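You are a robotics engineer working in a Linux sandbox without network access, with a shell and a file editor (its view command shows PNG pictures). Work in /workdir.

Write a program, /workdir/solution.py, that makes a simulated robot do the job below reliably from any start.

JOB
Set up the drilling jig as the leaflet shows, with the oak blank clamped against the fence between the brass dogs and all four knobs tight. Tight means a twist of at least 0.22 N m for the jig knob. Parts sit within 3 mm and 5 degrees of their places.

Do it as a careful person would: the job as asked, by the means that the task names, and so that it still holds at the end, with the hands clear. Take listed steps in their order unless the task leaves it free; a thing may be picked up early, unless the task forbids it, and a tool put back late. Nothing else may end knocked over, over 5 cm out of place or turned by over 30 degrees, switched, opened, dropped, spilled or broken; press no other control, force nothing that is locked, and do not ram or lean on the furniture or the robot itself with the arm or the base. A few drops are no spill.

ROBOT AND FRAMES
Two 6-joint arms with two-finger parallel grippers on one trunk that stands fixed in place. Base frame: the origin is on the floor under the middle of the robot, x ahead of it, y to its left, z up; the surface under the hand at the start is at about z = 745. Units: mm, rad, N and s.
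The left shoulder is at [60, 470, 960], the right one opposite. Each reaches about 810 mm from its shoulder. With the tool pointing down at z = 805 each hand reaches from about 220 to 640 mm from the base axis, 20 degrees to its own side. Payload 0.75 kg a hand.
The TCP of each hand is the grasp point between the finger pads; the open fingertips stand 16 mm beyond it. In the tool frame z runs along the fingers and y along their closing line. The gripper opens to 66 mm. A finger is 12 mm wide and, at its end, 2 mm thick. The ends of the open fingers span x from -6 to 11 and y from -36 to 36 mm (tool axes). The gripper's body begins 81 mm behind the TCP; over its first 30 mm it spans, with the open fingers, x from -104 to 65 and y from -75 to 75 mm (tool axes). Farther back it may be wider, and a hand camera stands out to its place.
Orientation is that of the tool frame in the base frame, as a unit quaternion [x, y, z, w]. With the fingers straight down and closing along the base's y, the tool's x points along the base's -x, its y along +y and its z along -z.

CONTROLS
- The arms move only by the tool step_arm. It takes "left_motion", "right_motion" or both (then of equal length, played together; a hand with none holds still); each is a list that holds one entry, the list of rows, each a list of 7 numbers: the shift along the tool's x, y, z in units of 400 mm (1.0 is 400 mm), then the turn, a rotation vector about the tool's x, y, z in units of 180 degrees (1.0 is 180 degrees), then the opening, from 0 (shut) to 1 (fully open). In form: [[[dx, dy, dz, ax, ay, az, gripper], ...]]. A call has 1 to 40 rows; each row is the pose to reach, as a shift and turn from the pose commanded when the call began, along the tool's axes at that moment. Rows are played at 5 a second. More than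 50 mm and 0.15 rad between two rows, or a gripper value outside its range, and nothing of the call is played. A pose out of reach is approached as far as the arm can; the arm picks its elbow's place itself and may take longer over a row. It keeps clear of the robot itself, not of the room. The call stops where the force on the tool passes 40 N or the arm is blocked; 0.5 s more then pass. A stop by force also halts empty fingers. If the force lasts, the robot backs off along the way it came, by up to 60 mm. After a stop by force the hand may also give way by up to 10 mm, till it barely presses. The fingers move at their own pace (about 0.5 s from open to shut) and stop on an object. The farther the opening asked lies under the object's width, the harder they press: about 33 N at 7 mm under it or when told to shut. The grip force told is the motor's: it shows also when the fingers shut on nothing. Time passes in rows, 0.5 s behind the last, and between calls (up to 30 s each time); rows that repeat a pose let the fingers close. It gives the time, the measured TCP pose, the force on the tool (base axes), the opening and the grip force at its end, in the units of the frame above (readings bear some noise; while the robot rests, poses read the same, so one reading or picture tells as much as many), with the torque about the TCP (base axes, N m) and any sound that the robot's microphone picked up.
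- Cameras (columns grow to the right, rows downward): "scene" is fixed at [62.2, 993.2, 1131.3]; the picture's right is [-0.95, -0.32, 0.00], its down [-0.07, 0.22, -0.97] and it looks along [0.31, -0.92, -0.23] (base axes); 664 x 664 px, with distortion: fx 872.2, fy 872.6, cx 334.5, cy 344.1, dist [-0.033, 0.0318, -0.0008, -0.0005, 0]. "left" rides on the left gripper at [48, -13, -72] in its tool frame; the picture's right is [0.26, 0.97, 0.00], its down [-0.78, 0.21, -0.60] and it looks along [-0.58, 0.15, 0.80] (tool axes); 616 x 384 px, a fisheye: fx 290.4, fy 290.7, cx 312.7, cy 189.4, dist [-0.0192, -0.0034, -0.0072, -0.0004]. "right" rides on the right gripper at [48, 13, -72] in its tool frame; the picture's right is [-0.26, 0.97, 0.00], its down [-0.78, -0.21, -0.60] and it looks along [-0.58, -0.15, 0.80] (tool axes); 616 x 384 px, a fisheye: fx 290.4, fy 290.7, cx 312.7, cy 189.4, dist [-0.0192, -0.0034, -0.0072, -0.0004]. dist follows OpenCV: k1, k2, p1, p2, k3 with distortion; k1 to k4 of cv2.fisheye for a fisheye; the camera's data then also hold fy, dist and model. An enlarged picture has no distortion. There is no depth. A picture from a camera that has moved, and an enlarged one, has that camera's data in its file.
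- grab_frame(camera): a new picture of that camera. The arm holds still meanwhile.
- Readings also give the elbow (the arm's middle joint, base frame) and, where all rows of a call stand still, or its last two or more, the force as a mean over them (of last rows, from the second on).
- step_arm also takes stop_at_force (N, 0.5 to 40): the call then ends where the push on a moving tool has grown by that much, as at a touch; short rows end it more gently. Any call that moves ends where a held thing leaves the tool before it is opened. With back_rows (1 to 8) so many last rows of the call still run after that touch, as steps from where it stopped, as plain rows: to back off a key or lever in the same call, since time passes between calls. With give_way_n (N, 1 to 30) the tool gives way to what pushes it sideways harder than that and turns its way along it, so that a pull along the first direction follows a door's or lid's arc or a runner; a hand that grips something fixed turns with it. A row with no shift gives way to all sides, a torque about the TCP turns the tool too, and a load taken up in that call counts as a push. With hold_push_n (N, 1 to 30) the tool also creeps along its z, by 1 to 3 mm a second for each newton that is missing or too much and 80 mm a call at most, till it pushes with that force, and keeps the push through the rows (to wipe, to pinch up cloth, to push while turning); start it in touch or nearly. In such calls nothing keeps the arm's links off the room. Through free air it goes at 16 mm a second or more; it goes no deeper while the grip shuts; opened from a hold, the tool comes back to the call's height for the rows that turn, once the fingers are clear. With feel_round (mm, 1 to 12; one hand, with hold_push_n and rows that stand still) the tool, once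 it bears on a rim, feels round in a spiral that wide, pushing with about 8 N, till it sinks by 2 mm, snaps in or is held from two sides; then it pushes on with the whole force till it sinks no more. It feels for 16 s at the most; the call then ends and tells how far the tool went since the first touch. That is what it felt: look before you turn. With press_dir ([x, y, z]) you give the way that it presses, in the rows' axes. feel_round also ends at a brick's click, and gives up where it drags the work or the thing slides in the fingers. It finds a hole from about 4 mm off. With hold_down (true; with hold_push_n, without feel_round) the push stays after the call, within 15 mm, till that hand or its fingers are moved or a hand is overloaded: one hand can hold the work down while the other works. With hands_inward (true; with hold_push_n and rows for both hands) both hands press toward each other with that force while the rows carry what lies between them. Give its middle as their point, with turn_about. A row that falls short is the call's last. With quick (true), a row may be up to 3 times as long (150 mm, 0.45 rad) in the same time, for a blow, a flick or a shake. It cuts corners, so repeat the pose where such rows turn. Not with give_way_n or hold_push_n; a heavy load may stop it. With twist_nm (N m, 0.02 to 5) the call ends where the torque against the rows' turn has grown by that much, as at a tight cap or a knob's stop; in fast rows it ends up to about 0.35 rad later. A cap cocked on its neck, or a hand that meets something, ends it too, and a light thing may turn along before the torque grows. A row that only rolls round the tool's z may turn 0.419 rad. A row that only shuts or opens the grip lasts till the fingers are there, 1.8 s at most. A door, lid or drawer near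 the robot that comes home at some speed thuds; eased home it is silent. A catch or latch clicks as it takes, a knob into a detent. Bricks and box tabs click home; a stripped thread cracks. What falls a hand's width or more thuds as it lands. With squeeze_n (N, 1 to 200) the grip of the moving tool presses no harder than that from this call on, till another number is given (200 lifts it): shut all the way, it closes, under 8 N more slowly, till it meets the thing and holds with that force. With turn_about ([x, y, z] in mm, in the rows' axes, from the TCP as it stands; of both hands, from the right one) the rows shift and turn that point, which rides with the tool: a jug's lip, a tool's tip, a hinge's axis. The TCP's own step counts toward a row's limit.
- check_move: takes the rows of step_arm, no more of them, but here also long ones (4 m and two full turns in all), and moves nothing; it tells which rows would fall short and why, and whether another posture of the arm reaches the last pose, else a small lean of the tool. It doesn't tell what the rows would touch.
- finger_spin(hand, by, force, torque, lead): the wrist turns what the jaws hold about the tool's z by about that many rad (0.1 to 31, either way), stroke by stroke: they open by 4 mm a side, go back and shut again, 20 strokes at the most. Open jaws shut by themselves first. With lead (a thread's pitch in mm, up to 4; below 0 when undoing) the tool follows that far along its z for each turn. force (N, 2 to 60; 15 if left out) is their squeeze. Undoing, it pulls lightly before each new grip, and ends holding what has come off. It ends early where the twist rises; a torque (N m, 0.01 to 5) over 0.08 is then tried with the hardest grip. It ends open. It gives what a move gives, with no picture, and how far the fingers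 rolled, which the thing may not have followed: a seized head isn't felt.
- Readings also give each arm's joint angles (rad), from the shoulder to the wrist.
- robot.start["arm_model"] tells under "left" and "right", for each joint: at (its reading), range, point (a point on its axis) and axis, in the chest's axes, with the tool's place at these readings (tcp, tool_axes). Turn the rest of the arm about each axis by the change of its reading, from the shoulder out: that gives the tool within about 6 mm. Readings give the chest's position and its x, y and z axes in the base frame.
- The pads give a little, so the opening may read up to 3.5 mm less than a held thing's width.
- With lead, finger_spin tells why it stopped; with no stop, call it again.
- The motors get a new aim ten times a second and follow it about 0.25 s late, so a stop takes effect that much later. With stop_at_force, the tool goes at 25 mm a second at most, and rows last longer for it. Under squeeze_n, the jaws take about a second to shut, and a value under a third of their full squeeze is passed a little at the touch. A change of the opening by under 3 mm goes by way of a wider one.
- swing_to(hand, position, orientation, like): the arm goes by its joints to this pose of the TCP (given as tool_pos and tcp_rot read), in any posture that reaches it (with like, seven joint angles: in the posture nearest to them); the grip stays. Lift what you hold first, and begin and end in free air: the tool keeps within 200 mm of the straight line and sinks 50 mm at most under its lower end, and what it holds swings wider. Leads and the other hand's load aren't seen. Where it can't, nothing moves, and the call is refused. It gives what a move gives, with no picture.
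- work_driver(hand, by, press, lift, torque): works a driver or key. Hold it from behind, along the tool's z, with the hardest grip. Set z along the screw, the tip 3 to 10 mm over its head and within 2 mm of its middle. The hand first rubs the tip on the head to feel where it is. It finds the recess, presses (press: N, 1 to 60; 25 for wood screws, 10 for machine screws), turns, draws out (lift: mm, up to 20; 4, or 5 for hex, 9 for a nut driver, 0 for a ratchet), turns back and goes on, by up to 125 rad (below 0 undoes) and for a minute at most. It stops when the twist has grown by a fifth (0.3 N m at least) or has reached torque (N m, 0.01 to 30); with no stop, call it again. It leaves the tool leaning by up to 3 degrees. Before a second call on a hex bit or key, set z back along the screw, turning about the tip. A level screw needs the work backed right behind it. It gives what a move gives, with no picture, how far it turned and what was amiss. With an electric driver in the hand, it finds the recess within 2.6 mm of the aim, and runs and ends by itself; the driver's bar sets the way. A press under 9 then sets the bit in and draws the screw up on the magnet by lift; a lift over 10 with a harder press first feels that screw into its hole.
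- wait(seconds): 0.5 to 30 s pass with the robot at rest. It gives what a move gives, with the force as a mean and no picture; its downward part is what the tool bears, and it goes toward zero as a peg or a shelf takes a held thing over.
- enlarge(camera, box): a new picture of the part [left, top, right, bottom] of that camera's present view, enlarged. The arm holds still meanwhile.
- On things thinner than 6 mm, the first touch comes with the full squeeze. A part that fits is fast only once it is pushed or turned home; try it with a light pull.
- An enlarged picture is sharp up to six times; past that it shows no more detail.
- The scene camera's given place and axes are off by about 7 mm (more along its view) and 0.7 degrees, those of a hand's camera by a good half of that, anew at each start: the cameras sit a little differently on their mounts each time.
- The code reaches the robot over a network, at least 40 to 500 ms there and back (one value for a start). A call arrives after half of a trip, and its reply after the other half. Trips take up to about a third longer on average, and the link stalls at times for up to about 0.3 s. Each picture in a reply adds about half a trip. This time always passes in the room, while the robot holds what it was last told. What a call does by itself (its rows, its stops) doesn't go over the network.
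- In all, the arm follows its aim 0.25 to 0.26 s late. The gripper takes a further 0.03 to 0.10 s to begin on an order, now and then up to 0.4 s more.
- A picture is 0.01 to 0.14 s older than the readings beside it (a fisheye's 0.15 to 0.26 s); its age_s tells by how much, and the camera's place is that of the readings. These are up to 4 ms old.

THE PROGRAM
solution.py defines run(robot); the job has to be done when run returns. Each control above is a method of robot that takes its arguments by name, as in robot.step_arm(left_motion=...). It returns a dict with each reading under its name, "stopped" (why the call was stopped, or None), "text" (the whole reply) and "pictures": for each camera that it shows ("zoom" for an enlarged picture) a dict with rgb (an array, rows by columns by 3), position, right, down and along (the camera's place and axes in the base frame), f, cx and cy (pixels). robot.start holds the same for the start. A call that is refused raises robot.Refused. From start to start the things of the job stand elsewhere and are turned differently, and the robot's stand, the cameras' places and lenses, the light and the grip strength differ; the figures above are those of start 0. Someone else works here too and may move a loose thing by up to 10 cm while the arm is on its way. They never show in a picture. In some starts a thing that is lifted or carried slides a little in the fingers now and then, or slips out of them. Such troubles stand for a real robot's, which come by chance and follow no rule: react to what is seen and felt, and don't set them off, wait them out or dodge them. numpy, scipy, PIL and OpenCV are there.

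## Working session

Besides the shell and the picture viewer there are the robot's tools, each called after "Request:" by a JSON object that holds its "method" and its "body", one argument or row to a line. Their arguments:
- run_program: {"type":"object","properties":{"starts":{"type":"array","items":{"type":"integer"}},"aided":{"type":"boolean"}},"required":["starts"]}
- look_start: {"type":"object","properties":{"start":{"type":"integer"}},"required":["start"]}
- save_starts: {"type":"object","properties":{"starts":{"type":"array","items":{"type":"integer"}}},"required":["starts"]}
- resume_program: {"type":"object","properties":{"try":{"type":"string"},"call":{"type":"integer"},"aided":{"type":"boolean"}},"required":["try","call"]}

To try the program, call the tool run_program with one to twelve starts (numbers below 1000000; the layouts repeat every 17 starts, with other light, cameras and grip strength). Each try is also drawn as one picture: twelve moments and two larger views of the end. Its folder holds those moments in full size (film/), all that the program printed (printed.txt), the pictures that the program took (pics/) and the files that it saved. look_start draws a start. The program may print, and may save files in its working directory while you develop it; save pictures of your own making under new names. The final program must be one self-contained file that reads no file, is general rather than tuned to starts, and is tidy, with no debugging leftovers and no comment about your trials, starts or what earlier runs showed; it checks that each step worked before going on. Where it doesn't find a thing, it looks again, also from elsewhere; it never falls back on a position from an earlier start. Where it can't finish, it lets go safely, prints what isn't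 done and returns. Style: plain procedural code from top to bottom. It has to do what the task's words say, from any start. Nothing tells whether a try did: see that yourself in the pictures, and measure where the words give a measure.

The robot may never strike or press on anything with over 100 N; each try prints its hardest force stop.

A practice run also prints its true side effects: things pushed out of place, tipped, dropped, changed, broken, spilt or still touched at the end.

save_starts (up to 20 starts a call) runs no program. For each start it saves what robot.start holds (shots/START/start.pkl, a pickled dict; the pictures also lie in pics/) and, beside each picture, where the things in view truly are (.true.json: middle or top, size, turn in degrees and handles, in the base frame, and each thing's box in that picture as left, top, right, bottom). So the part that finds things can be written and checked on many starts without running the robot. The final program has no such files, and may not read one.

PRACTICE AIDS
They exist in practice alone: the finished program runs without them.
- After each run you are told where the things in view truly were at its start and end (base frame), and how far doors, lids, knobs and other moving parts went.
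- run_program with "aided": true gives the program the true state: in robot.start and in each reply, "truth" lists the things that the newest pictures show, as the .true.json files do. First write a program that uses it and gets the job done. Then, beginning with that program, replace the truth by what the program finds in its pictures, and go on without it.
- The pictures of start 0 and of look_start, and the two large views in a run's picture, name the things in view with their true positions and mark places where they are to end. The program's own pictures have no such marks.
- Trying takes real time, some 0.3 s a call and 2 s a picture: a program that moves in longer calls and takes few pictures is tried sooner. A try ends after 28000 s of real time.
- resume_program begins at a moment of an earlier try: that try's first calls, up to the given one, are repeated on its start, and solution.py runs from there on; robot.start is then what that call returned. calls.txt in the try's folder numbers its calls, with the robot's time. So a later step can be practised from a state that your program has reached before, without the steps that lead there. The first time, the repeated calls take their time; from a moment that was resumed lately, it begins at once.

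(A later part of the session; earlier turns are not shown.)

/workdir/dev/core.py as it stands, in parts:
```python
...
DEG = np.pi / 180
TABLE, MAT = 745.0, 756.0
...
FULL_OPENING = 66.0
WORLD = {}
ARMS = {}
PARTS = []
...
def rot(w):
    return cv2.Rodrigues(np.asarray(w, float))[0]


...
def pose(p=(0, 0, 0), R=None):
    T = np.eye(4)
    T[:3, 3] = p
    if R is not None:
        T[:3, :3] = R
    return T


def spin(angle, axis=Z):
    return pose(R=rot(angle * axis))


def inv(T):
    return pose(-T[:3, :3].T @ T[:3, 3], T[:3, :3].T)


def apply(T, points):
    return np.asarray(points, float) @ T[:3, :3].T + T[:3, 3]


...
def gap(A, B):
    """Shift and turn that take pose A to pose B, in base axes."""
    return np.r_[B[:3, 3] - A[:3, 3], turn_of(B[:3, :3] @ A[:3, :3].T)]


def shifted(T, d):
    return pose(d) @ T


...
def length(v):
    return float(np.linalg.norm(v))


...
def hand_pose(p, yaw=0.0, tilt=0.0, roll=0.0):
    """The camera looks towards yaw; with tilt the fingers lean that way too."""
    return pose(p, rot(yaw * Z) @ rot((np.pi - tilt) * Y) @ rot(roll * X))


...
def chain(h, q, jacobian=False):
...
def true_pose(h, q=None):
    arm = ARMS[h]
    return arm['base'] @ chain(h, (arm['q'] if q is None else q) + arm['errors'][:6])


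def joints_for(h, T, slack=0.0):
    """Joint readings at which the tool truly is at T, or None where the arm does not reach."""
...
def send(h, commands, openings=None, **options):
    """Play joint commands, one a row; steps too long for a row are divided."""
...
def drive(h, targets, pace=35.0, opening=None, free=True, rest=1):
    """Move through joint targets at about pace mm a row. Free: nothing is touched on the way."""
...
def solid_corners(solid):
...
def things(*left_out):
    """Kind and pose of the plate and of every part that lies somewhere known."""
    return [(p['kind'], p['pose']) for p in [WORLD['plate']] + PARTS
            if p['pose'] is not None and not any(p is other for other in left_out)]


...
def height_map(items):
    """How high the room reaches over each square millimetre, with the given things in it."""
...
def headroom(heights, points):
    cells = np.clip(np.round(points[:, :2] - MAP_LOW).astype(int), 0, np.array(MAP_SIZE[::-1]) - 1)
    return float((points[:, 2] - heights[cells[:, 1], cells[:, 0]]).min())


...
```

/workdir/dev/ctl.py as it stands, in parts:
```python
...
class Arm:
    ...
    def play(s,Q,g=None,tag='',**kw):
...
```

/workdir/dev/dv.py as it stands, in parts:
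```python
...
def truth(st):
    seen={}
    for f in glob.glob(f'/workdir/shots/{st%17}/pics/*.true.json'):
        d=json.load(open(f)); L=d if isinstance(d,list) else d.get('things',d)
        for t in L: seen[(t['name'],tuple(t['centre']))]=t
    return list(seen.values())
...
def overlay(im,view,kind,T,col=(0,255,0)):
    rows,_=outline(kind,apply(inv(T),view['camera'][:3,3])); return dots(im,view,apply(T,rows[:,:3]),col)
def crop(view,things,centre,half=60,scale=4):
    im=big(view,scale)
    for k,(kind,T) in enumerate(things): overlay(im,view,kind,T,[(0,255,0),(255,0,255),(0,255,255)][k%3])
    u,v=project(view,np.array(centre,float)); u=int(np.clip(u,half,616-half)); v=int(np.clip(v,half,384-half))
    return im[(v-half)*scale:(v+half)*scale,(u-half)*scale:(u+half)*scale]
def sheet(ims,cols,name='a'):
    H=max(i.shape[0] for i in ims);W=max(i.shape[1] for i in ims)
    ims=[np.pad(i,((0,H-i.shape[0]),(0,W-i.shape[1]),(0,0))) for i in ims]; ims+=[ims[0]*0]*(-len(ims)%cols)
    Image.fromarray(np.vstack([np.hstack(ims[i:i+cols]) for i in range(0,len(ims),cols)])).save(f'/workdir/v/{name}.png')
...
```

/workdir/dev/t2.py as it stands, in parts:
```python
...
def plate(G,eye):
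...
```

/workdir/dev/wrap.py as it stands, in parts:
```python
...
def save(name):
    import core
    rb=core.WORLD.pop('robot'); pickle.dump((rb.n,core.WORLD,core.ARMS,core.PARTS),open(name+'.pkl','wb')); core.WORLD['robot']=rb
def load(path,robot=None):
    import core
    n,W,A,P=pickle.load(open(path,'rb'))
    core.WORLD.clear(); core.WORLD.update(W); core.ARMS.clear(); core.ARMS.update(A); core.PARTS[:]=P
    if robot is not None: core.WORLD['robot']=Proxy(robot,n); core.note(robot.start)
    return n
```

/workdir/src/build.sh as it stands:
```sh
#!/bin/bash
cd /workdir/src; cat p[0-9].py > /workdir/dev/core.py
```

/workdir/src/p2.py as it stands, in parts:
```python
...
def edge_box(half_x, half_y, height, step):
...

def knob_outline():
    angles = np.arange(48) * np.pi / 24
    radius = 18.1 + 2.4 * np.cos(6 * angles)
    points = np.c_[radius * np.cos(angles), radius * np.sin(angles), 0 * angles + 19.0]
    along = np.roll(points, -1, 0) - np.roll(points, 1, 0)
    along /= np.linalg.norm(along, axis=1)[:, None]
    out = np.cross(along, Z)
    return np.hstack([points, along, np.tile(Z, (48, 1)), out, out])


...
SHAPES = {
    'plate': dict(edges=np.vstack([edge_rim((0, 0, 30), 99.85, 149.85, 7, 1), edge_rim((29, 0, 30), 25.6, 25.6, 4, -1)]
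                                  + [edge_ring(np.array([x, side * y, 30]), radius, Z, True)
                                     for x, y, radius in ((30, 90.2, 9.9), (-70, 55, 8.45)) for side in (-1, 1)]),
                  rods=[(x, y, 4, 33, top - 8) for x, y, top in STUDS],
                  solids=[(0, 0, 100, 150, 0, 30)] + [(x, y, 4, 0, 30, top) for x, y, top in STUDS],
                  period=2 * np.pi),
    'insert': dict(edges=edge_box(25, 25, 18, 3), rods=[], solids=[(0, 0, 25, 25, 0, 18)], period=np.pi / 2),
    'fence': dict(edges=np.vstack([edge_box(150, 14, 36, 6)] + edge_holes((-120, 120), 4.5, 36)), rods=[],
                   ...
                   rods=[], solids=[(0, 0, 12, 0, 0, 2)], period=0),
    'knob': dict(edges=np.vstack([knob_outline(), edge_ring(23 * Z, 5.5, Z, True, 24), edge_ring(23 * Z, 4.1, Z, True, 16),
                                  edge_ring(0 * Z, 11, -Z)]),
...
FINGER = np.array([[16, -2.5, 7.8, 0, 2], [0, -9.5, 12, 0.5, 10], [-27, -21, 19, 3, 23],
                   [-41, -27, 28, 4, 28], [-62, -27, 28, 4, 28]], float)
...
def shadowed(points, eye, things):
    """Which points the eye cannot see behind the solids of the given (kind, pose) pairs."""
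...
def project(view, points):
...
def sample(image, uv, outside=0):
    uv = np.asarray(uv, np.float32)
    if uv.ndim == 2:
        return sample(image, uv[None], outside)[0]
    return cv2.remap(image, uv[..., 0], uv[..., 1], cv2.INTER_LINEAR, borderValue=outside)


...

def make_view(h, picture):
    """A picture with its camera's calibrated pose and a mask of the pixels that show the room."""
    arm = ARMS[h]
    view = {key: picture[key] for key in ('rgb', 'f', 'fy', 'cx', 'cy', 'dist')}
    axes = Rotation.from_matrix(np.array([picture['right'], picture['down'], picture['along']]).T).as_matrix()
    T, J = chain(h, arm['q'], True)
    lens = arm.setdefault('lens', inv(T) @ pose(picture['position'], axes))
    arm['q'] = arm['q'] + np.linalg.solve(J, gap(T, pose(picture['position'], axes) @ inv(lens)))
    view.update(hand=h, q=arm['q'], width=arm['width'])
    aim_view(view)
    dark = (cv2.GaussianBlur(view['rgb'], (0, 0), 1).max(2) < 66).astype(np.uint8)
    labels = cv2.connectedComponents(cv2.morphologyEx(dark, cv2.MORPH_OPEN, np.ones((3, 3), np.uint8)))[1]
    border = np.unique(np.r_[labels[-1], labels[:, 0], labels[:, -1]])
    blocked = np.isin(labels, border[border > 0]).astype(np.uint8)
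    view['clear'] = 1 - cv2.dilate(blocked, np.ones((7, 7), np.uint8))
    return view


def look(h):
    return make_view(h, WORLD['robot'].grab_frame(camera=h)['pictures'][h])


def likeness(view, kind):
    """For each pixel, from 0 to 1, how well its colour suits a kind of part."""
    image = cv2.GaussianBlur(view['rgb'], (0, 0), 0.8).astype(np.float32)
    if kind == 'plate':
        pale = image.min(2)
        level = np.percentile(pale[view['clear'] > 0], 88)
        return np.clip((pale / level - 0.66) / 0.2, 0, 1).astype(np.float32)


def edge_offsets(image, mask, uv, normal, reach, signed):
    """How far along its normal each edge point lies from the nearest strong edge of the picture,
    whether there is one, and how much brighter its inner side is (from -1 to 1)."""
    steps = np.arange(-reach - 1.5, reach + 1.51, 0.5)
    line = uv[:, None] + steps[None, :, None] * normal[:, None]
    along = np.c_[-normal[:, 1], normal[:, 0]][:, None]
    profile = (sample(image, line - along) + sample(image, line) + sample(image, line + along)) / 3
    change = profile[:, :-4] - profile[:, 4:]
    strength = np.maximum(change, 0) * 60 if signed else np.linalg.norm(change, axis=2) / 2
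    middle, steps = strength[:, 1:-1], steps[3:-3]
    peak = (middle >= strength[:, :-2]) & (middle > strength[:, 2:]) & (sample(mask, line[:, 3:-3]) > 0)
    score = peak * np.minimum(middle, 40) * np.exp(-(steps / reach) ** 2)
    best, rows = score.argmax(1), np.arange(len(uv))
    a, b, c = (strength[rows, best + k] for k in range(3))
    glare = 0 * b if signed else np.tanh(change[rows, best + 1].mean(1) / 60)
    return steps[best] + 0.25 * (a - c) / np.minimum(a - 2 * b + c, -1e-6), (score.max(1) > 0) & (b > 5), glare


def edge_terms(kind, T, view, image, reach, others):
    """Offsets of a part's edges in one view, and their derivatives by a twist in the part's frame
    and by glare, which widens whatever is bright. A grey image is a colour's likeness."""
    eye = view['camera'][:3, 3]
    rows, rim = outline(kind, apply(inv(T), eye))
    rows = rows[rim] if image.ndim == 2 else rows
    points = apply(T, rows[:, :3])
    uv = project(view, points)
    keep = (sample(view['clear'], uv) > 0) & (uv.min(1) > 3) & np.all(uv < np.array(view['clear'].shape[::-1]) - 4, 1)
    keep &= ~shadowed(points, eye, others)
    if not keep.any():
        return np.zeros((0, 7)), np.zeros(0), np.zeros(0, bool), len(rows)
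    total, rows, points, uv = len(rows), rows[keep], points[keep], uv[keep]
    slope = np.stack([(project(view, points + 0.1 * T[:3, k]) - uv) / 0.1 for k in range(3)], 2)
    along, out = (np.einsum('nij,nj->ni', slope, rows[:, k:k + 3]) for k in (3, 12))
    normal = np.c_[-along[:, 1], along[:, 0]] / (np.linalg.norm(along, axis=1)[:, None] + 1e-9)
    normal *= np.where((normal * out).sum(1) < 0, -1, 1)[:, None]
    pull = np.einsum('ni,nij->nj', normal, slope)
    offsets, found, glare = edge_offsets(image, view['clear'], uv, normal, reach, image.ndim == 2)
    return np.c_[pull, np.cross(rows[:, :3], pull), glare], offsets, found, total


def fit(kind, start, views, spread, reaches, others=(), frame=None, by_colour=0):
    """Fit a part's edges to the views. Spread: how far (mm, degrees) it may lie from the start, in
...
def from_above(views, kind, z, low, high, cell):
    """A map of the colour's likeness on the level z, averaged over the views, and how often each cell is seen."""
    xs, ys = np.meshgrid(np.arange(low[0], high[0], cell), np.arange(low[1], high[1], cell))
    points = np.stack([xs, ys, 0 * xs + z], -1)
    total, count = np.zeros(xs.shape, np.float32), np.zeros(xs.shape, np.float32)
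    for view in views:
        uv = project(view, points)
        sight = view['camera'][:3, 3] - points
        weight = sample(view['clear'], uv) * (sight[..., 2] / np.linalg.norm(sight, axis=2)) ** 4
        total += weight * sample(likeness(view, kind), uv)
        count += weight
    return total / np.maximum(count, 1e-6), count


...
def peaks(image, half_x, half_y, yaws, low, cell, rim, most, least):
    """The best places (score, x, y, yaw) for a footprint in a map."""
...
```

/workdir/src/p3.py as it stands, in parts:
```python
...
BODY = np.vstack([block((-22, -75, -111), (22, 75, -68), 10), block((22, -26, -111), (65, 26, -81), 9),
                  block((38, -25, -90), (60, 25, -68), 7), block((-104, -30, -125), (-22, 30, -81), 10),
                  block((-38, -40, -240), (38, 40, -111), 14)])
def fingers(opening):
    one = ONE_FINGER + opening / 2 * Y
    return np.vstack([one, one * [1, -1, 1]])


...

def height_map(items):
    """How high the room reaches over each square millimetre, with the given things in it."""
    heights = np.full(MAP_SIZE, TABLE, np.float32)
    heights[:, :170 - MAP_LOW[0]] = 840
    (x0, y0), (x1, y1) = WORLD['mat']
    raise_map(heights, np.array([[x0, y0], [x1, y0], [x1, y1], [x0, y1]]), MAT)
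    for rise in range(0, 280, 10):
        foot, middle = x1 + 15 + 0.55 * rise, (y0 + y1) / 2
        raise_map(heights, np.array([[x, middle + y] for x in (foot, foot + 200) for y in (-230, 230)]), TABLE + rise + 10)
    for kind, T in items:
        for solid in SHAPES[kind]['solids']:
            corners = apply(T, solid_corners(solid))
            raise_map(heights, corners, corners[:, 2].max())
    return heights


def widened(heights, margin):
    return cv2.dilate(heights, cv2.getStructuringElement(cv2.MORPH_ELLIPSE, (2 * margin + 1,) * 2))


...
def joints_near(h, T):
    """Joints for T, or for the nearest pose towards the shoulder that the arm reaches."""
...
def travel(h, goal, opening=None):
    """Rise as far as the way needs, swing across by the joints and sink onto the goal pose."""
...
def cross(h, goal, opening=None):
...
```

```bash
cd /workdir/dev; cat >> dv.py <<'E'
KIND={'square insert':'insert','cherry fence':'fence','oak blank':'blank','brass dog':'dog','blue heel post':'post','red clamp arm':'arm','wide washer':'washer','jig knob':'knob'}
def tparts(st):
    "truth carried into my frame by way of the plate"
    L=truth(st); pl=[x for x in L if 'plate' in x['name']][0]
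    M=WORLD['plate']['pose']@inv(pose([*pl['centre'][:2],756],rot((pl['yaw']+90)*DEG*Z)))
    return [(KIND[t['name']],apply(M,t['centre']),t) for t in L if t['name'] in KIND]
E
cat > t13.py <<'E'
from dv import *
import wrap as W,sys,collections
D=collections.defaultdict(list); ims=[]
for st in (0,3,4,6,7,8,10,11,12,14,15,16):
    W.load(f'sv{st}.pkl'); V=WORLD['views'][-8:]; Tp=WORLD['plate']['pose']; ms=[]
    for v in V:
        g=np.array([[x,y,0] for x in range(-210,100,10) for y in range(-390,391,10) if abs(y)>190 or x<-180]); uv=project(v,apply(Tp,g)); ok=sample(v['clear'],uv)>0
        mat=np.median(sample(v['rgb'],uv)[ok],0); ms.append(mat)
        im=cv2.GaussianBlur(v['rgb'],(0,0),.8).astype(np.float32)
        for k,c,t in tparts(st)+[('plate',apply(Tp,[-50,0,30]),0),('strip',apply(Tp,[-140,210,8]),0),('strip',apply(Tp,[-140,-210,8]),0),('table',apply(Tp,[-100,440,-11]),0),('table2',apply(Tp,[-30,-440,-11]),0)]:
            c=c+({'washer':[0,8,1],'knob':[0,11,10],'arm':[0,0,0]}.get(k,0))
            uv=project(v,c[None]); 
            if sample(v['clear'],uv)[0]>0 and length(c-v['camera'][:3,3])<380: D[k].append(sample(im,uv)[0]/mat)
    print(st,' '.join('%d,%d,%d'%tuple(m) for m in ms))
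for k,L in D.items():
    L=np.log(np.array(L)+.02); f=np.c_[L.mean(1),L[:,0]-L[:,1],L[:,1]-L[:,2]]
    print('%7s'%k,len(L),'lum',np.percentile(f[:,0],[5,25,50,75,95]),'r-g',np.percentile(f[:,1],[5,25,50,75,95]),'g-b',np.percentile(f[:,2],[5,25,50,75,95]))
E
python t13.py
```

```text
0 130,141,135 144,157,149 140,153,145 114,119,110 122,128,117 138,141,127 138,144,131 139,144,118
3 120,129,127 124,133,132 122,131,130 102,110,111 105,114,115 113,123,121 117,127,126 131,139,123
4 145,152,142 141,146,136 127,133,123 135,134,122 147,147,133 159,160,142 148,149,133 157,157,131
6 135,145,128 120,129,117 102,110,100 155,169,160 163,177,166 166,179,165 164,179,164 177,195,165
7 113,120,107 115,122,110 112,119,106 121,131,122 128,137,126 136,147,130 148,162,145 162,172,139
8 110,121,121 123,133,133 131,142,141 114,127,130 120,130,133 143,161,159 135,152,152 140,158,142
10 123,135,130 131,145,140 140,155,148 156,168,157 163,174,162 186,198,183 182,193,178 175,184,165
11 109,116,108 123,129,119 108,114,105 112,117,108 115,118,105 130,134,120 122,127,112 146,146,120
12 129,134,125 138,143,133 122,127,118 109,116,107 115,121,113 124,131,116 115,118,106 122,126,102
14 116,133,136 116,133,137 118,135,137 89,94,91 105,111,105 106,112,106 115,122,116 112,120,102
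15 106,110,100 101,105,95 99,102,93 93,100,95 100,107,100 96,103,95 98,105,98 110,115,97
16 125,128,114 131,134,119 124,127,113 117,116,102 100,106,98 99,106,95 108,115,103 116,128,99
    dog 46 lum [-0.89 -0.84 -0.81 -0.77 -0.54] r-g [0.23 0.25 0.26 0.3  0.33] g-b [0.79 0.83 0.88 0.91 0.98]
   post 56 lum [-0.73 -0.61 -0.49 -0.43 -0.23] r-g [-0.48 -0.43 -0.39 -0.37 -0.32] g-b [-0.63 -0.62 -0.61 -0.59 -0.57]
 insert 31 lum [-0.05  0.    0.02  0.04  0.1 ] r-g [0.28 0.29 0.3  0.31 0.32] g-b [0.26 0.28 0.29 0.3  0.31]
 washer 90 lum [-0.09  0.03  0.17  0.38  0.74] r-g [0.04 0.06 0.08 0.09 0.1 ] g-b [-0.09 -0.07 -0.06 -0.04 -0.03]
   knob 40 lum [-0.93 -0.88 -0.86 -0.78 -0.48] r-g [0.07 0.09 0.1  0.1  0.11] g-b [-0.09 -0.06 -0.04 -0.03 -0.02]
  strip 26 lum [0.21 0.32 0.34 0.36 0.38] r-g [0.08 0.22 0.27 0.29 0.3 ] g-b [0.19 0.22 0.24 0.25 0.26]
  table 21 lum [0.48 0.52 0.55 0.57 0.58] r-g [0.08 0.11 0.14 0.14 0.15] g-b [0.02 0.05 0.05 0.06 0.07]
  fence 14 lum [-0.14  0.04  0.05  0.08  0.14] r-g [0.42 0.44 0.45 0.47 0.49] g-b [0.29 0.29 0.3  0.31 0.34]
  plate 27 lum [-0.2   0.45  0.48  0.57  0.62] r-g [0.08 0.11 0.14 0.15 0.16] g-b [-0.02  0.06  0.06  0.07  0.08]
    arm 51 lum [-3.32 -2.28 -1.56 -0.87 -0.16] r-g [0.48 1.05 1.36 1.71 2.16] g-b [-0.13 -0.09 -0.05 -0.01  0.08]
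 table2 35 lum [-0.77  0.22  0.28  0.33  0.43] r-g [0.09 0.13 0.15 0.17 1.32] g-b [-0.11 -0.07 -0.02  0.01  0.03]
  blank 19 lum [0.18 0.2  0.22 0.25 0.28] r-g [0.14 0.23 0.26 0.27 0.29] g-b [0.16 0.18 0.19 0.26 0.29]
```

```bash
cd /workdir/src; python - <<'E'
s=open('p2.py').read()
old=s[s.index("def likeness"):s.index("def edge_offsets")]
new='''def ramp(value, zero, one):
    return np.clip((value - zero) / (one - zero), 0, 1)


def likeness(view, kind):
    """For each pixel, from 0 to 1, how well its colour, taken relative to the mat's, suits a kind of thing."""
    image = cv2.GaussianBlur(view['rgb'], (0, 0), 0.8).astype(np.float32)
    if kind == 'plate':
        pale = image.min(2)
        return ramp(pale / np.percentile(pale[view['clear'] > 0], 88), 0.66, 0.86).astype(np.float32)
    red, green, blue = np.log(image / ARMS[view['hand']]['tint'] + 0.03).transpose(2, 0, 1)
    light, warm, yellow = (red + green + blue) / 3, red - green, green - blue
    crimson, brass = ramp(warm - yellow, 0.35, 0.65), ramp(yellow - 0.5 * warm, 0.3, 0.5)
    oak = ramp(yellow, 0.1, 0.18) * ramp(warm, 0.08, 0.16) * ramp(warm, 0.46, 0.38) * (1 - brass)
    return {'mat': lambda: ramp(np.hypot(warm, yellow), 0.11, 0.06) * ramp(np.abs(light), 0.55, 0.4),
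            'arm': lambda: crimson,
            'dog': lambda: brass,
            'post': lambda: ramp(-warm - yellow, 0.35, 0.7),
            'fence': lambda: ramp(warm, 0.26, 0.37) * (1 - crimson) * (1 - brass),
            'knob': lambda: ramp(-light, 0.35, 0.65) * ramp(np.hypot(warm - 0.08, yellow), 0.3, 0.18),
            'washer': lambda: ramp(warm - yellow, 0.04, 0.1) * ramp(np.abs(warm + yellow), 0.17, 0.09) * ramp(light, -0.6, -0.4),
            }.get(kind, lambda: oak)().astype(np.float32)


def mask_for(view, kind):
    """The black knobs cannot be told from the fingers by colour, so they use the fingers' known shape."""
    return view['open' if kind == 'knob' else 'clear']


'''
s=s.replace(old,new)
s=s.replace("""    view['clear'] = 1 - cv2.dilate(blocked, np.ones((7, 7), np.uint8))
    return view
""","""    view['clear'] = 1 - cv2.dilate(blocked, np.ones((7, 7), np.uint8))
    view['open'] = past_fingers(view)
    return view
""")
s=s.replace("def make_view(",'''def past_fingers(view):
    mask = cv2.erode((cv2.blur(view['rgb'].max(2), (5, 5)) > 6).astype(np.uint8), np.ones((9, 9), np.uint8))
    for side in (-1, 1):
        corners = [project(view, apply(view['tool'], [[x, side * (view['width'] / 2 + y), z + 0.7]
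                                                     for x in (x0 - 1, x1 + 1) for y in (y0 - 0.8, y1 + 1)]))
                   for z, x0, x1, y0, y1 in FINGER]
        for pair in zip(corners, corners[1:]):
            cv2.fillConvexPoly(mask, cv2.convexHull(np.round(np.vstack(pair)).astype(np.int32)), 0)
    return mask


def make_view(''')
s=s.replace("""    keep = (sample(view['clear'], uv) > 0) & (uv.min(1) > 3) & np.all(uv < np.array(view['clear'].shape[::-1]) - 4, 1)""","""    mask = mask_for(view, kind)
    keep = (sample(mask, uv) > 0) & (uv.min(1) > 3) & np.all(uv < np.array(mask.shape[::-1]) - 4, 1)""")
s=s.replace("edge_offsets(image, view['clear'], uv,","edge_offsets(image, mask, uv,").replace("weight = sample(view['clear'], uv) * (sight","weight = sample(mask_for(view, kind), uv) * (sight")
s=s.replace("    'insert': dict(","    'strip': dict(edges=edge_box(50, 4, 8, 4), rods=[], solids=[(0, 0, 50, 4, 0, 8)], period=np.pi),\n    'insert': dict(")
open('p2.py','w').write(s)
E
cat > p4.py <<'E'


# ---------------------------------------------------------------- finding things

STOCK = {'fence': 1, 'blank': 1, 'insert': 1, 'strip': 2, 'arm': 2, 'dog': 2, 'post': 2, 'knob': 4, 'washer': 4}


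def learn_tint(h, views):
    """The mat's colour in one camera, taken from all round the plate."""
    band = apply(WORLD['plate']['pose'], [[x, side * y, 0] for x in range(-200, 100, 10) for y in (175, 240, 310) for side in (-1, 1)])
    colours = []
    for view in views:
        uv = project(view, band)
        colours.append(sample(view['rgb'], uv)[sample(view['clear'], uv) > 0])
    ARMS[h]['tint'] = np.median(np.vstack(colours), 0).astype(np.float32)


def measure_mat(views):
    low, high = WORLD['mat'] + [[-130], [130]]
    green = from_above(views, 'mat', MAT, low, high, 2)[0]
    green = cv2.morphologyEx((green > 0.5).astype(np.uint8), cv2.MORPH_OPEN, np.ones((5, 5), np.uint8))
    xs, ys = np.flatnonzero(green.sum(0) > 60), np.flatnonzero(green.sum(1) > 40)
    if len(xs) > 100 and len(ys) > 250:
        WORLD['mat'] = low + 2 * np.array([[xs[0], ys[0]], [xs[-1], ys[-1]]]) + [[-3], [3]]


def rests(kind):
    """The ways a part can lie on a level surface: its pose about the middle of its footprint, the
    footprint's half sizes and its height."""
    solids = np.array(SHAPES[kind]['solids'])
    half_x, half_y, height = solids[:, 2].max(), solids[:, 3].max(), solids[:, 5].max()
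    ways = [(pose(), half_x, half_y, height)]
    if kind in ('dog', 'post'):
        ways.append((pose([-height / 2, 0, half_x], rot(np.pi / 2 * Y)), height / 2, half_x, 2 * half_x))
    if kind in ('arm', 'fence', 'blank', 'insert'):
        ways.append((pose([0, height / 2, half_y], rot(np.pi / 2 * X)), half_x, height / 2, 2 * half_y))
    return ways


def middle_of(kind, T):
    return apply(T, SHAPES[kind]['solids'][-1][5] / 2 * Z)


def best_views(kind, T, views, count):
    def worth(view):
        uv = project(view, apply(T, SHAPES[kind]['edges'][::3, :3]))
        return (sample(mask_for(view, kind), uv) > 0).mean() / length(view['camera'][:3, 3] - T[:3, 3])
    return [view for view in sorted(views, key=worth)[::-1][:count] if worth(view) > 0]


def filled(kind, T, views, others):
    """How much of the part's supposed picture has its colour."""
    points = np.vstack([solid_corners(solid) for solid in SHAPES[kind]['solids']])
    centre = points.mean(0)
    points = apply(T, np.vstack([centre + (points - centre) * share for share in (0.45, 0.6, 0.75)]))
    values = []
    for view in views:
        uv = project(view, points)
        seen = (sample(mask_for(view, kind), uv) > 0) & ~shadowed(points, view['camera'][:3, 3], others)
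        values += list(sample(likeness(view, kind), uv)[seen])
    return float(np.mean(values)) if values else 0.0


def try_place(kind, start, views, others, level):
    """Fit a part from a rough pose; level: it lies flat on what is under it."""
    spread = (15, 15, 0.7, 0.4, 0.4, 15) if level else (15, 15, 6, 15, 15, 15)
    size = 290 / min(length(view['camera'][:3, 3] - start[:3, 3]) for view in views)
    found = fit(kind, start, views, spread, (max(10, 8 * size), 7, 5, 3, 3, 2, 2), others, by_colour=3)
    found['score'] = found['match'] * min(1, found['good'] / 25) - (0 if level else 0.06)
    return found


def search(kind, views, low, high, others, most):
    """Up to so many parts of a kind within a rectangle of the table, the surest first."""
    ground, candidates, period = height_map(others), [], SHAPES[kind]['period']
    for way, (rest, half_x, half_y, height) in enumerate(rests(kind)):
        raised = 8 if kind == 'washer' else 0
        colour = from_above(views, kind, MAT - 3 + raised + height / 2, low, high, 2)[0]
        yaws = np.arange(0, np.pi / 2 if half_x == half_y else np.pi, min(0.3, 8 / half_x)) if half_y else [0.0]
        for _, x, y, yaw in peaks(colour, half_x, half_y, yaws, low, 2, 6, most + 3, 0.25):
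            floor = -headroom(ground, np.array([[x, y, 0]]) + ([[0, 0, 0], [0, 5, 0], [0, -5, 0]] if raised else 0))
            for flip in (0, np.pi) if half_y and (kind == 'post' or period > 4) else (0, period / 2) if kind == 'knob' else (0,):
                start = pose([x, y, floor], rot((yaw + flip) * Z)) @ rest
                near = best_views(kind, start, views, 3)
                if not near or floor > MAT + 31:
                    continue
                found = try_place(kind, start, near, others, True)
                if found['match'] < 0.85 and len(near) > 1:
                    found = max(found, try_place(kind, start, near, others, False), key=lambda f: f['score'])
                found['score'] *= min(1.0, filled(kind, found['pose'], near, others) / 0.6) * (0.95 if way else 1)
                candidates.append(found)
    chosen = []
    for found in sorted(candidates, key=lambda f: -f['score']):
        taken = [middle_of(k, T) for k, T in others if k == kind] + [middle_of(kind, f['pose']) for f in chosen]
        if found['score'] > 0.45 and all(length(middle_of(kind, found['pose']) - p) > 16 for p in taken):
            chosen.append(found)
    return chosen[:most]
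E
./build.sh; cd ../dev; cat > t14.py <<'E'
from dv import *
import wrap as W,sys
for st in [int(a) for a in sys.argv[1:]] or (0,3,4,6,7,8,10,11,12,14,15,16):
    W.load(f'sv{st}.pkl'); V=WORLD['views']; t0=time.time()
    for v in V: v['open']=past_fingers(v)
    for h in ARMS: learn_tint(h,[v for v in V if v['hand']==h])
    c=WORLD['plate']['pose'][:2,3]; WORLD['mat']=np.array([c+[-220,-400],c+[110,400]])
    S=V[-8:]; measure_mat(S); low,high=WORLD['mat']+[[-90],[90]]; TP=tparts(st); o=[]
    for kind,n in STOCK.items():
        F=search(kind,S,low,high,things(),n)
        if len(F)<n: o.append(f'MISSING {kind} {n-len(F)}')
        for f in F:
            PARTS.append(dict(kind=kind,pose=f['pose'],f=f)); m=middle_of(kind,f['pose'])
            d=min([c_ - m for k,c_,t in TP if k==kind],key=length,default=np.zeros(3)); tilt=np.degrees(np.arccos(min(1,f['pose'][2,2])))
            if f['score']<.72 or (length(d)>2.5 and not(kind=='knob' and length(d)>40)) or tilt>3: o.append('%s s%.2f d%.0f t%.0f'%(kind,f['score'],length(d),tilt))
    print(st,np.round(WORLD['mat']-c).ravel(),'%.0fs'%(time.time()-t0),'; '.join(o))
    WORLD['robot']=type('R',(),{'n':55})(); W.save(f'det{st}')
E
python t14.py
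```

```text
0 [-261. -401.  197.  399.] 12s strip s0.70 d0 t4; strip s0.70 d0 t20; knob s0.70 d83 t0; knob s0.70 d1 t0; knob s0.69 d2 t0; knob s0.56 d78 t4; washer s0.89 d0 t3; washer s0.88 d1 t4
3 [-219. -399.  119.  399.] 13s strip s0.68 d0 t6; strip s0.65 d0 t0; arm s0.92 d1 t9; arm s0.90 d1 t5; post s0.79 d0 t90; knob s0.66 d62 t0; knob s0.66 d2 t0; knob s0.66 d0 t0; knob s0.61 d76 t0; washer s0.93 d0 t3
4 [-221. -401.  123.  399.] 12s strip s0.70 d0 t2; strip s0.69 d0 t4; arm s0.76 d2 t28; knob s0.63 d0 t0; knob s0.60 d75 t0; knob s0.56 d2 t0; knob s0.53 d77 t0; washer s0.89 d1 t3; washer s0.89 d0 t3
6 [-221. -401.  121.  399.] 13s blank s0.90 d1 t5; strip s0.65 d0 t0; strip s0.63 d0 t0; arm s0.90 d2 t10; dog s0.69 d1 t0; dog s0.64 d1 t0; post s0.63 d2 t0; post s0.61 d0 t0; knob s0.67 d3 t0; knob s0.62 d75 t0; knob s0.56 d2 t0; knob s0.55 d72 t4; washer s0.85 d1 t3; washer s0.83 d1 t4; washer s0.73 d1 t5; washer s0.57 d8 t0
7 [-261. -399.  119.  399.] 12s strip s0.65 d0 t0; strip s0.61 d0 t51; arm s0.81 d1 t90; knob s0.60 d1 t0; knob s0.60 d74 t0; knob s0.58 d2 t0; knob s0.51 d75 t0; washer s0.86 d1 t4; washer s0.83 d0 t5; washer s0.82 d1 t3
8 [-223. -401.  123.  399.] 13s blank s0.84 d3 t1; strip s0.68 d0 t0; strip s0.64 d0 t0; arm s0.86 d1 t13; knob s0.71 d2 t0; knob s0.62 d1 t0; knob s0.59 d75 t0; knob s0.58 d75 t0
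10 [-221. -449.  231.  399.] 13s fence s0.70 d2 t0; MISSING blank 1; strip s0.63 d0 t0; strip s0.50 d0 t0; arm s0.66 d3 t0; post s0.66 d1 t0; MISSING knob 1; knob s0.68 d3 t0; knob s0.66 d1 t0; knob s0.63 d87 t10; MISSING washer 1; washer s0.70 d3 t8
11 [-220. -400.  110.  400.] 13s strip s0.66 d0 t10; strip s0.62 d0 t14; knob s0.65 d71 t0; knob s0.64 d75 t0; knob s0.64 d1 t0; knob s0.60 d2 t0; washer s0.85 d9 t0
12 [-219. -399.  121.  399.] 12s strip s0.71 d0 t32; strip s0.70 d0 t5; post s0.62 d1 t0; knob s0.77 d3 t0; knob s0.66 d75 t0; knob s0.58 d77 t0; knob s0.56 d1 t0; washer s0.81 d1 t4; washer s0.80 d1 t4; washer s0.69 d1 t1
14 [-219. -399.  119.  399.] 12s strip s0.61 d0 t0; strip s0.58 d0 t2; arm s0.90 d1 t9; knob s0.66 d2 t0; knob s0.66 d75 t0; knob s0.64 d90 t0; knob s0.61 d2 t0; washer s0.88 d0 t4; washer s0.85 d0 t3
15 [-220. -400.  110.  400.] 12s strip s0.62 d0 t50; strip s0.62 d0 t50; post s0.71 d1 t90; knob s0.66 d2 t0; knob s0.65 d76 t0; knob s0.56 d75 t0; knob s0.52 d1 t1; washer s0.88 d1 t3
16 [-219. -399.  177.  399.] 13s strip s0.74 d0 t27; strip s0.53 d0 t40; knob s0.67 d66 t0; knob s0.67 d84 t0; knob s0.61 d2 t0; knob s0.61 d0 t0
```

```bash
cd /workdir/dev; cat > t15.py <<'E'
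from dv import *
import wrap as W,sys
W.load('det0.pkl'); S=WORLD['views']; ims=[]
for kind in ('knob','strip','washer'):
  for p in [p for p in PARTS if p['kind']==kind][:2]:
    v=best_views(kind,p['pose'],S,1)[0]; ims.append(crop(v,[(kind,p['pose'])],p['pose'][:3,3],50 if kind=='strip' else 33,4 if kind=='strip' else 6))
sheet(ims,3,'a')
ims=[]
for st,i in ((0,-7),(10,-1),(10,-2),(10,-7)):
    W.load(f'det{st}.pkl'); v=WORLD['views'][i]; im=v['rgb'].copy()
    for p in PARTS: overlay(im,v,p['kind'],p['pose'],(255,0,255))
    im[cv2.morphologyEx(v['open'],cv2.MORPH_GRADIENT,np.ones((2,2),np.uint8))>0]=(0,255,0); ims.append(im)
sheet(ims,2,'b')
E
python t15.py
```

```text
(no output)
```

View /workdir/v/a.png

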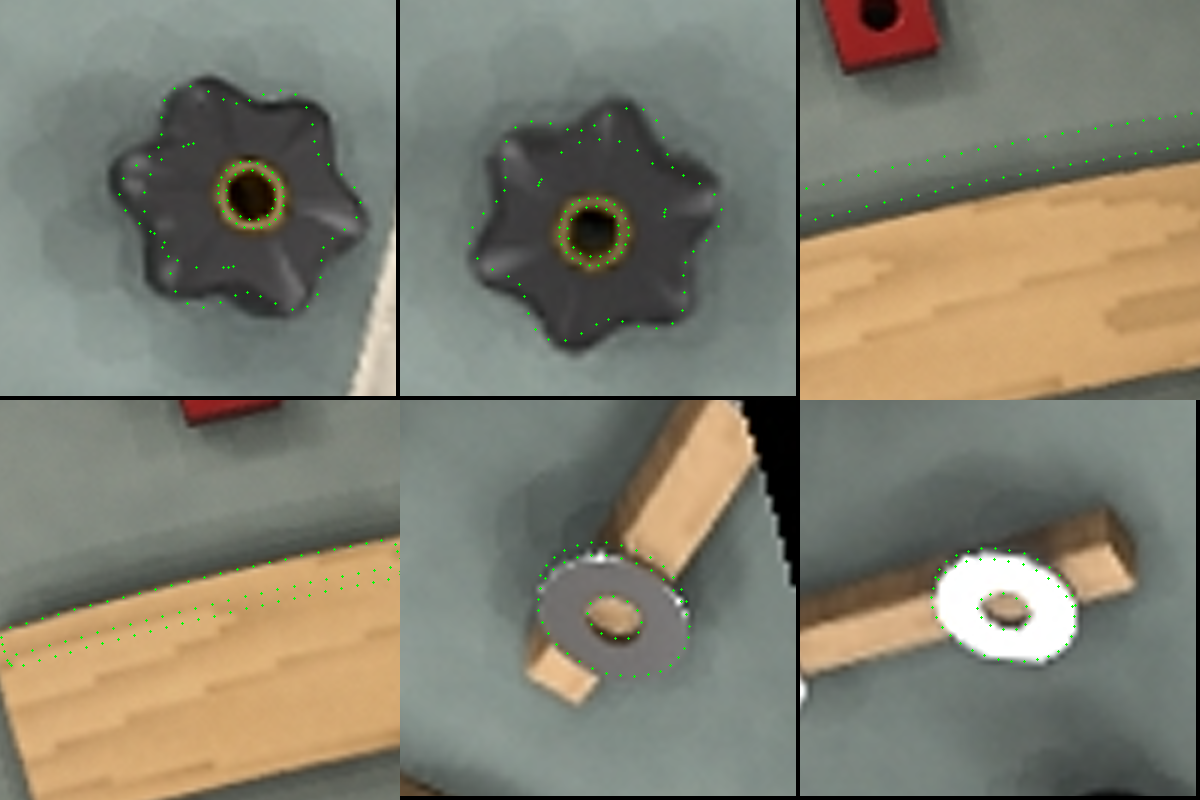

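View /workdir/v/b.png

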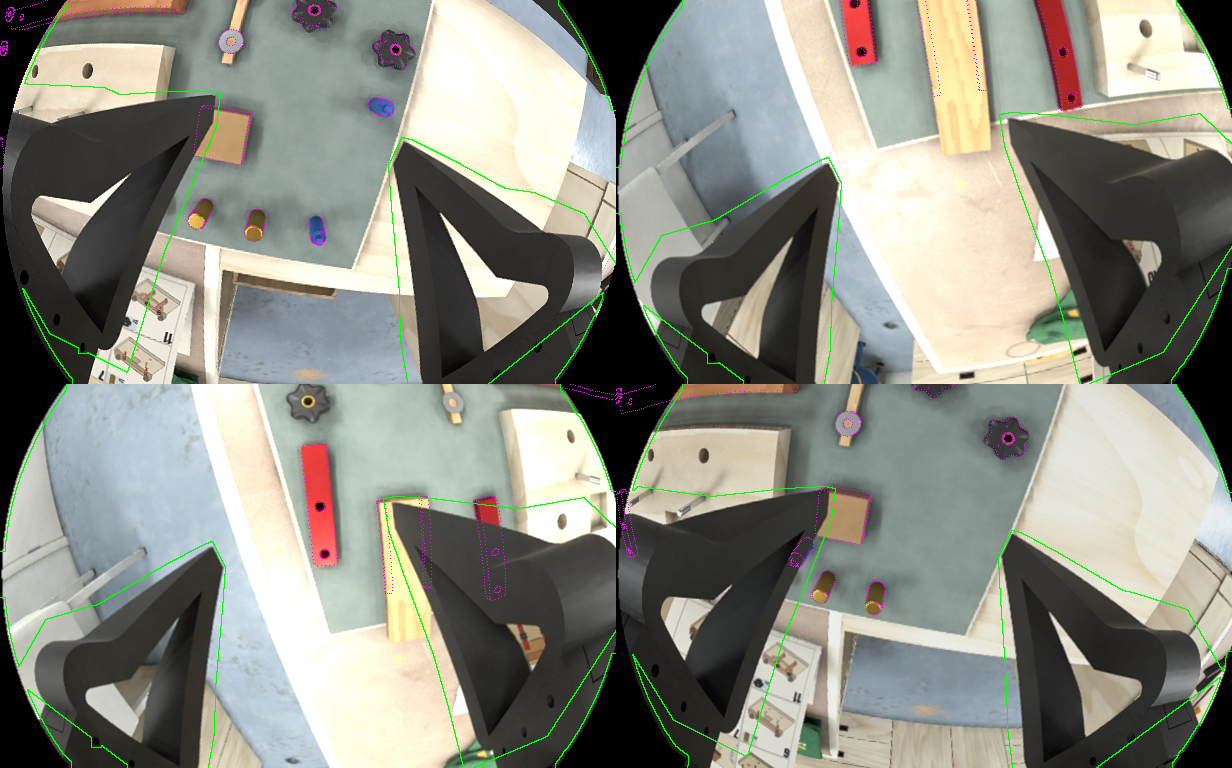

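```bash
cd /workdir/src; python - <<'E'
s=open('p4.py').read()
s=s.replace("'insert': 1, 'strip': 2, ","'insert': 1, ")
old=s[s.index("def measure_mat"):s.index("def rests")]
s=s.replace(old,'''def measure_mat(views):
    low, high = WORLD['mat'] + [[-120], [120]]
    green, count = from_above(views, 'mat', MAT, low, high, 3)
    green = np.where(count > 0.02, green, 0.4).astype(np.float32)
    for _, x, y, _ in peaks(green, MAT_HALF[0] - 3, MAT_HALF[1] - 3, [0.0], low, 3, 12, 1, 0.2):
        WORLD['mat'] = np.array([x, y]) + [-MAT_HALF, MAT_HALF]


''')
s=s.replace("STOCK =","MAT_HALF = np.array([170.0, 400.0])\nSTOCK =")
s=s.replace("""    if kind in ('dog', 'post'):
        ways""","""    if kind == 'washer':
        ways.insert(0, (pose(8 * Z), half_x, half_y, height + 16))
    if kind in ('dog', 'post'):
        ways""")
s=s.replace("""        raised = 8 if kind == 'washer' else 0
        colour = from_above(views, kind, MAT - 3 + raised + height / 2, low, high, 2)[0]""","""        colour = from_above(views, kind, MAT - 3 + height / 2, low, high, 2)[0]""")
s=s.replace("np.array([[x, y, 0]]) + ([[0, 0, 0], [0, 5, 0], [0, -5, 0]] if raised else 0))","np.array([[x, y, 0]]))")
s=s.replace("ground, candidates, period = height_map(others), [], SHAPES[kind]['period']","ground = height_map([(k, T) for k, T in others if k == 'plate'], False)\n    candidates, period = [], SHAPES[kind]['period']")
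s=s.replace("                if found['match'] < 0.85 and len(near) > 1:","                if found['match'] < 0.85 and len(near) > 1 and kind != 'washer':")
s+='''

def add_strips():
    """The washers lie in pairs on thin strips of wood, which the fingers have to miss."""
    washers = [p['pose'][:3, 3] for p in PARTS if p['kind'] == 'washer' and p['pose'] is not None]
    for k, a in enumerate(washers):
        for b in washers[:k]:
            if length(a - b) < 85:
                PARTS.append(dict(kind='strip', pose=pose([*(a + b)[:2] / 2, MAT], rot(np.arctan2(*(a - b)[1::-1]) * Z))))
'''
open('p4.py','w').write(s)
s=open('p3.py').read()
s=s.replace("def height_map(items):","def height_map(items, leaflet=True):").replace("    for rise in range(0, 280, 10):","    for rise in range(0, 280 * leaflet, 10):").replace("x1 + 15 + 0.55","x1 + 5 + 0.55")
open('p3.py','w').write(s)
s=open('p2.py').read()
s=s.replace("""def knob_outline():
    angles = np.arange(48) * np.pi / 24
    radius = 18.1 + 2.4 * np.cos(6 * angles)
    points = np.c_[radius * np.cos(angles), radius * np.sin(angles), 0 * angles + 19.0]""","""def knob_outline(z, face):
    angles = np.arange(48) * np.pi / 24
    radius = KNOB[0] + KNOB[1] * np.cos(6 * angles) + KNOB[2] * np.cos(12 * angles)
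    points = np.c_[radius * np.cos(angles), radius * np.sin(angles), 0 * angles + z]""")
s=s.replace("""    return np.hstack([points, along, np.tile(Z, (48, 1)), out, out])""","""    return np.hstack([points, along, np.tile(face, (48, 1)), out, out])""")
s=s.replace("np.vstack([knob_outline(), ","np.vstack([knob_outline(20, Z), knob_outline(13, -Z), ").replace("def knob_outline(","KNOB = [18.0, 2.1, 0.4]\n\n\ndef knob_outline(")
open('p2.py','w').write(s)
E
cat > p5.py <<'E'


# ---------------------------------------------------------------- choosing grasps

# width between the pads; heights of the fingertips and of the pads' contact in the part's frame;
# places along the part
HOLDS = {
    'insert': dict(width=50, depths=[(10, 14)], along=[0]),
    'fence': dict(width=28, depths=[(12, 24), (20, 28)], along=[0, 15, 30]),
    'blank': dict(width=50, depths=[(4, 11)], along=[0, 15, 30]),
    'arm': dict(width=24, depths=[(2.5, 8)], along=[-12, -30, 10, 30]),
    'dog': dict(width=19, depths=[(23, 31)], along=[0]),
    'post': dict(width=16, depths=[(21, 28)], along=[0]),
    'washer': dict(width=24, depths=[(-2.5, 1)], along=[0]),
    'knob': dict(width=36, depths=[(8, 16)], along=[0]),
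}
TILTS = (0, 8, 15, 22, 30, 37, 45, -10, -20, -30, -45)
MARGINS = (2, 4, 8)


def grasp_at(along, yaw, tilt, tip, contact):
    """The tool's pose in a part's frame, with the lowest corner of the fingertips at the height tip."""
    corner = 5.2 * abs(np.sin(tilt))
    back = max((contact - tip - corner) / np.cos(tilt), 1.5)
    height = tip + corner + back * np.cos(tilt)
    return hand_pose([along, 0, height], yaw, tilt) @ pose([-2.6, 0, back - 16])


def grasps(kind):
    """Ways to hold a part, as (cost, tool pose in the part's frame)."""
    hold, period, options = HOLDS[kind], SHAPES[kind]['period'], []
    for k, (tip, contact) in enumerate(hold['depths']):
        for n, along in enumerate(hold['along']):
            for yaw in (0, np.pi) if period > 4 else (0,):
                for tilt in TILTS:
                    G = grasp_at(along if kind == 'arm' else -along * np.sign(tilt), yaw, tilt * DEG, tip, contact)
                    body = apply(G, BODY)
                    x, y, half_x, half_y, _, top = SHAPES[kind]['solids'][-1]
                    over = (np.abs(body[:, 0]) < half_x + 8) & (np.abs(body[:, 1]) < (half_y or half_x) + 8)
                    if (tilt or not along or kind == 'arm') and not np.any(over & (body[:, 2] < top + 7)):
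                        options.append((0.8 * k + (0.4 if kind == 'arm' else 1.0) * n + (abs(tilt) / 18) ** 1.5 + (tilt < 0) * 0.3, G))
    return options


def variants(kind, T):
    """The poses that look the same as T."""
    period = SHAPES[kind]['period']
    if not period:
        level = np.cross(T[:3, 2], Z)
        if length(level) > 0.3:
            T = T @ spin(np.arctan2(-level @ T[:3, 0], level @ T[:3, 1]))
        period = np.pi / 12
    return [T @ spin(k * period) for k in range(round(2 * np.pi / period))]


def clearance_maps(items):
    heights = height_map(items)
    return [widened(heights, margin) for margin in MARGINS]


def crowding(maps, T, opening):
    """A cost for how near the hand at T comes to its surroundings; infinite where it does not fit."""
    room = headroom(maps[-1], apply(T, BODY))
    tips = apply(T, fingers(opening))
    if room < 4:
        return np.inf
    for cost, heights in zip((0, 0.7, 2.5), maps[::-1]):
        if headroom(heights, tips) > 0.8:
            return cost + max(0, 14 - room) / 8
    return np.inf


def strain(h, T):
    """A cost for the arm's posture at T; infinite where it does not reach with some play."""
    q = joints_for(h, T, 0.03) if T[2, 2] < -0.55 and abs(T[2, 1]) < 0.6 else None
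    if q is None or joints_for(h, shifted(T, 45 * Z)) is None:
        return np.inf
    return 3 * max(0, 0.85 - q[2]) + 4 * abs(T[2, 1]) + 0.15 * abs(q[5]) + 2 * max(0, abs(q[5]) - 2.7) + 0.3 * abs(q[3])


def best_variant(h, kind, T, G, maps, opening):
    """The cheapest of a part's look-alike poses for holding it by the grasp G, as (cost, pose)."""
    best = (np.inf, None)
    for cost, V in sorted(((strain(h, V @ G), V) for V in variants(kind, T)), key=lambda option: option[0]):
        if cost >= best[0]:
            break
        cost += crowding(maps, V @ G, opening)
        if cost < best[0]:
            best = (cost, V)
    return best


def plan_move(part, goal, hands=('right', 'left'), holds=None, maps=None):
    """The cheapest way to carry a part to a pose with one grasp, or None."""
    kind, best = part['kind'], None
    maps = maps or clearance_maps(things(part))
    width = HOLDS[kind]['width']
    for cost, G in sorted(holds or grasps(kind), key=lambda option: option[0]):
        for h in hands:
            if best and cost >= best['cost']:
                return best
            pick_cost, source = best_variant(h, kind, part['pose'], G, maps, width + 10)
            if source is not None:
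                place_cost, target = best_variant(h, kind, goal, G, maps, width + 5)
                if target is not None and (not best or cost + pick_cost + place_cost < best['cost']):
                    best = dict(cost=cost + pick_cost + place_cost, part=part, hand=h, grasp=G, source=source, target=target)
    return best


# ---------------------------------------------------------------- handling

def move_to(h, T, pace, **options):
    """Move along a straight line to a pose near by."""
    start = true_pose(h)
    d = gap(start, T)
    count = int(length(d[:3]) / 15) + 1
    poses = [pose(start[:3, 3] + d[:3] * s, rot(d[3:] * s) @ start[:3, :3]) for s in np.arange(1, count + 1) / count]
    targets = [q for q in (joints_near(h, P) for P in poses) if q is not None]
    return bool(targets) and not drive(h, targets, pace, **options)['stopped']


def settle(h, T, point, within, tries):
    """Bring a point of the tool over its place. The wrist, which sticks least, does the last of it."""
    for _ in range(tries):
        now = true_pose(h)
        miss = apply(T, point) - apply(now, point)
        if abs(miss[2]) > 1.5 or length(miss[:2]) > 2.5 or length(gap(now, T)[3:]) > 0.025:
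            move_to(h, T, 2.0)
        elif length(miss[:2]) > within:
            tool, J = chain(h, ARMS[h]['q'], True)
            slope = np.vstack([J[:3, 3:] + np.cross(J[3:, 3:].T, tool[:3, :3] @ point).T, J[3:, 3:]])
            weight = np.array([1, 1, 0, 15, 15, 60])
            step = np.linalg.lstsq(slope * weight[:, None], np.r_[miss, gap(now, T)[3:]] * weight, rcond=None)[0]
            drive(h, [ARMS[h]['q'] + np.r_[0, 0, 0, step]], 1.0)
        else:
            break
    return apply(T, point) - apply(true_pose(h), point)


def set_fingers(h, opening, rows=4):
    arm = ARMS[h]
    send(h, [arm['q'] + arm['lag'][:, 0]] * rows, float(np.clip(opening, 0, FULL_OPENING)))
    return arm['width']


def holding(h):
    arm = ARMS[h]
    return -4.5 < arm['width'] - HOLDS[arm['held']['kind']]['width'] < 3


def pick(plan):
    """Look at the part once more from close by, grasp it and lift it clear."""
    part, h, G = plan['part'], plan['hand'], plan['grasp']
    kind, arm = part['kind'], ARMS[h]
    width = HOLDS[kind]['width']
    if not travel(h, shifted(plan['source'] @ G, 48 * Z), FULL_OPENING):
        return False
    view = look(h)
    found = fit(kind, plan['source'], [view], (4, 4, 0.4, 0.5, 0.5, 4 if SHAPES[kind]['period'] else 0.01), (10, 7, 4, 3, 2, 2), things(part), by_colour=2)
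    WORLD['log'].append(('pick', view, kind, found))
    print('pick', kind, h, gap(plan['source'], found['pose'])[:3], 'match %.2f seen %.2f' % (found['match'], found['seen']))
    part['pose'] = found['pose']
    T = part['pose'] @ G
    move_to(h, shifted(T, 22 * Z), 13.0, opening=min(width + 10, FULL_OPENING))
    move_to(h, shifted(T, 4 * Z), 6.0)
    move_to(h, T, 2.0)
    miss = settle(h, T, 10 * Z, 1.0, 3)
    set_fingers(h, 0, 5)
    part['grip'] = inv(true_pose(h)) @ part['pose']
    part['grip'][1, 3] -= apply(part['grip'], G[:3, 3])[1]
    arm['held'], part['pose'] = part, None
    print('  miss', miss, 'width', arm['width'], 'vs plan', gap(inv(G), part['grip']) * [1, 1, 1, 57, 57, 57])
    move_to(h, shifted(true_pose(h), 30 * Z), 10.0, free=False)
    return holding(h)


def measure_grip(h, view):
    """Correct where the held part sits in the fingers from a picture of it."""
    part = ARMS[h]['held']
    kind, start = part['kind'], view['tool'] @ part['grip']
    found = fit(kind, start, [view], (2, 0.7, 1.5, 1.5, 3, 1.5), (8, 6, 4, 3, 2, 2), frame=view['tool'])
    WORLD['log'].append(('grip', view, kind, found))
    grip = inv(view['tool']) @ found['pose']
    print('  grip', gap(part['grip'], grip) * [1, 1, 1, 57, 57, 57], 'match %.2f seen %.2f' % (found['match'], found['seen']), np.sqrt(np.diag(found['covariance'])) * [1, 1, 1, 57, 57, 57])
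    part['grip'] = grip
    return found


def measure_plate(views):
    """The plate's pose as these views show it."""
    plate = WORLD['plate']
    others = things(plate) + [(arm['held']['kind'], true_pose(h) @ arm['held']['grip']) for h, arm in ARMS.items() if arm['held']]
    found = fit('plate', plate['pose'], views, (3, 3, 0.5, 0.15, 0.15, 1), (8, 5, 3, 2, 2), others)
    WORLD['log'].append(('plate', views[0], 'plate', found))
    print('  plate', gap(plate['pose'], found['pose']) * [1, 1, 1, 57, 57, 57], 'match %.2f good %d' % (found['match'], found['good']), np.sqrt(np.diag(found['covariance']))[:3])
    return found['pose']
E
./build.sh; cd ../dev; sed -i 's/^    print(st,np.round(WORLD/    add_strips(); print(st,np.round(WORLD/; s/f\[.score.\]<.72/f["score"]<.62/' t14.py; python t14.py 0 6 10 11 16
```

```text
0 [-219. -401.  121.  399.] 13s knob s0.56 d78 t0
6 [-219. -401.  121.  399.] 14s blank s0.90 d1 t5; arm s0.90 d2 t10; post s0.61 d0 t0; knob s0.57 d2 t0; knob s0.55 d76 t0; knob s0.50 d74 t0; washer s0.54 d8 t0
10 [-219. -401.  121.  399.] 13s MISSING blank 1; arm s0.66 d3 t0; MISSING knob 1; knob s0.55 d85 t0; MISSING washer 1; washer s0.74 d3 t0
11 [-219. -401.  121.  399.] 12s knob s0.61 d71 t0
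16 [-219. -401.  121.  399.] 13s 
```

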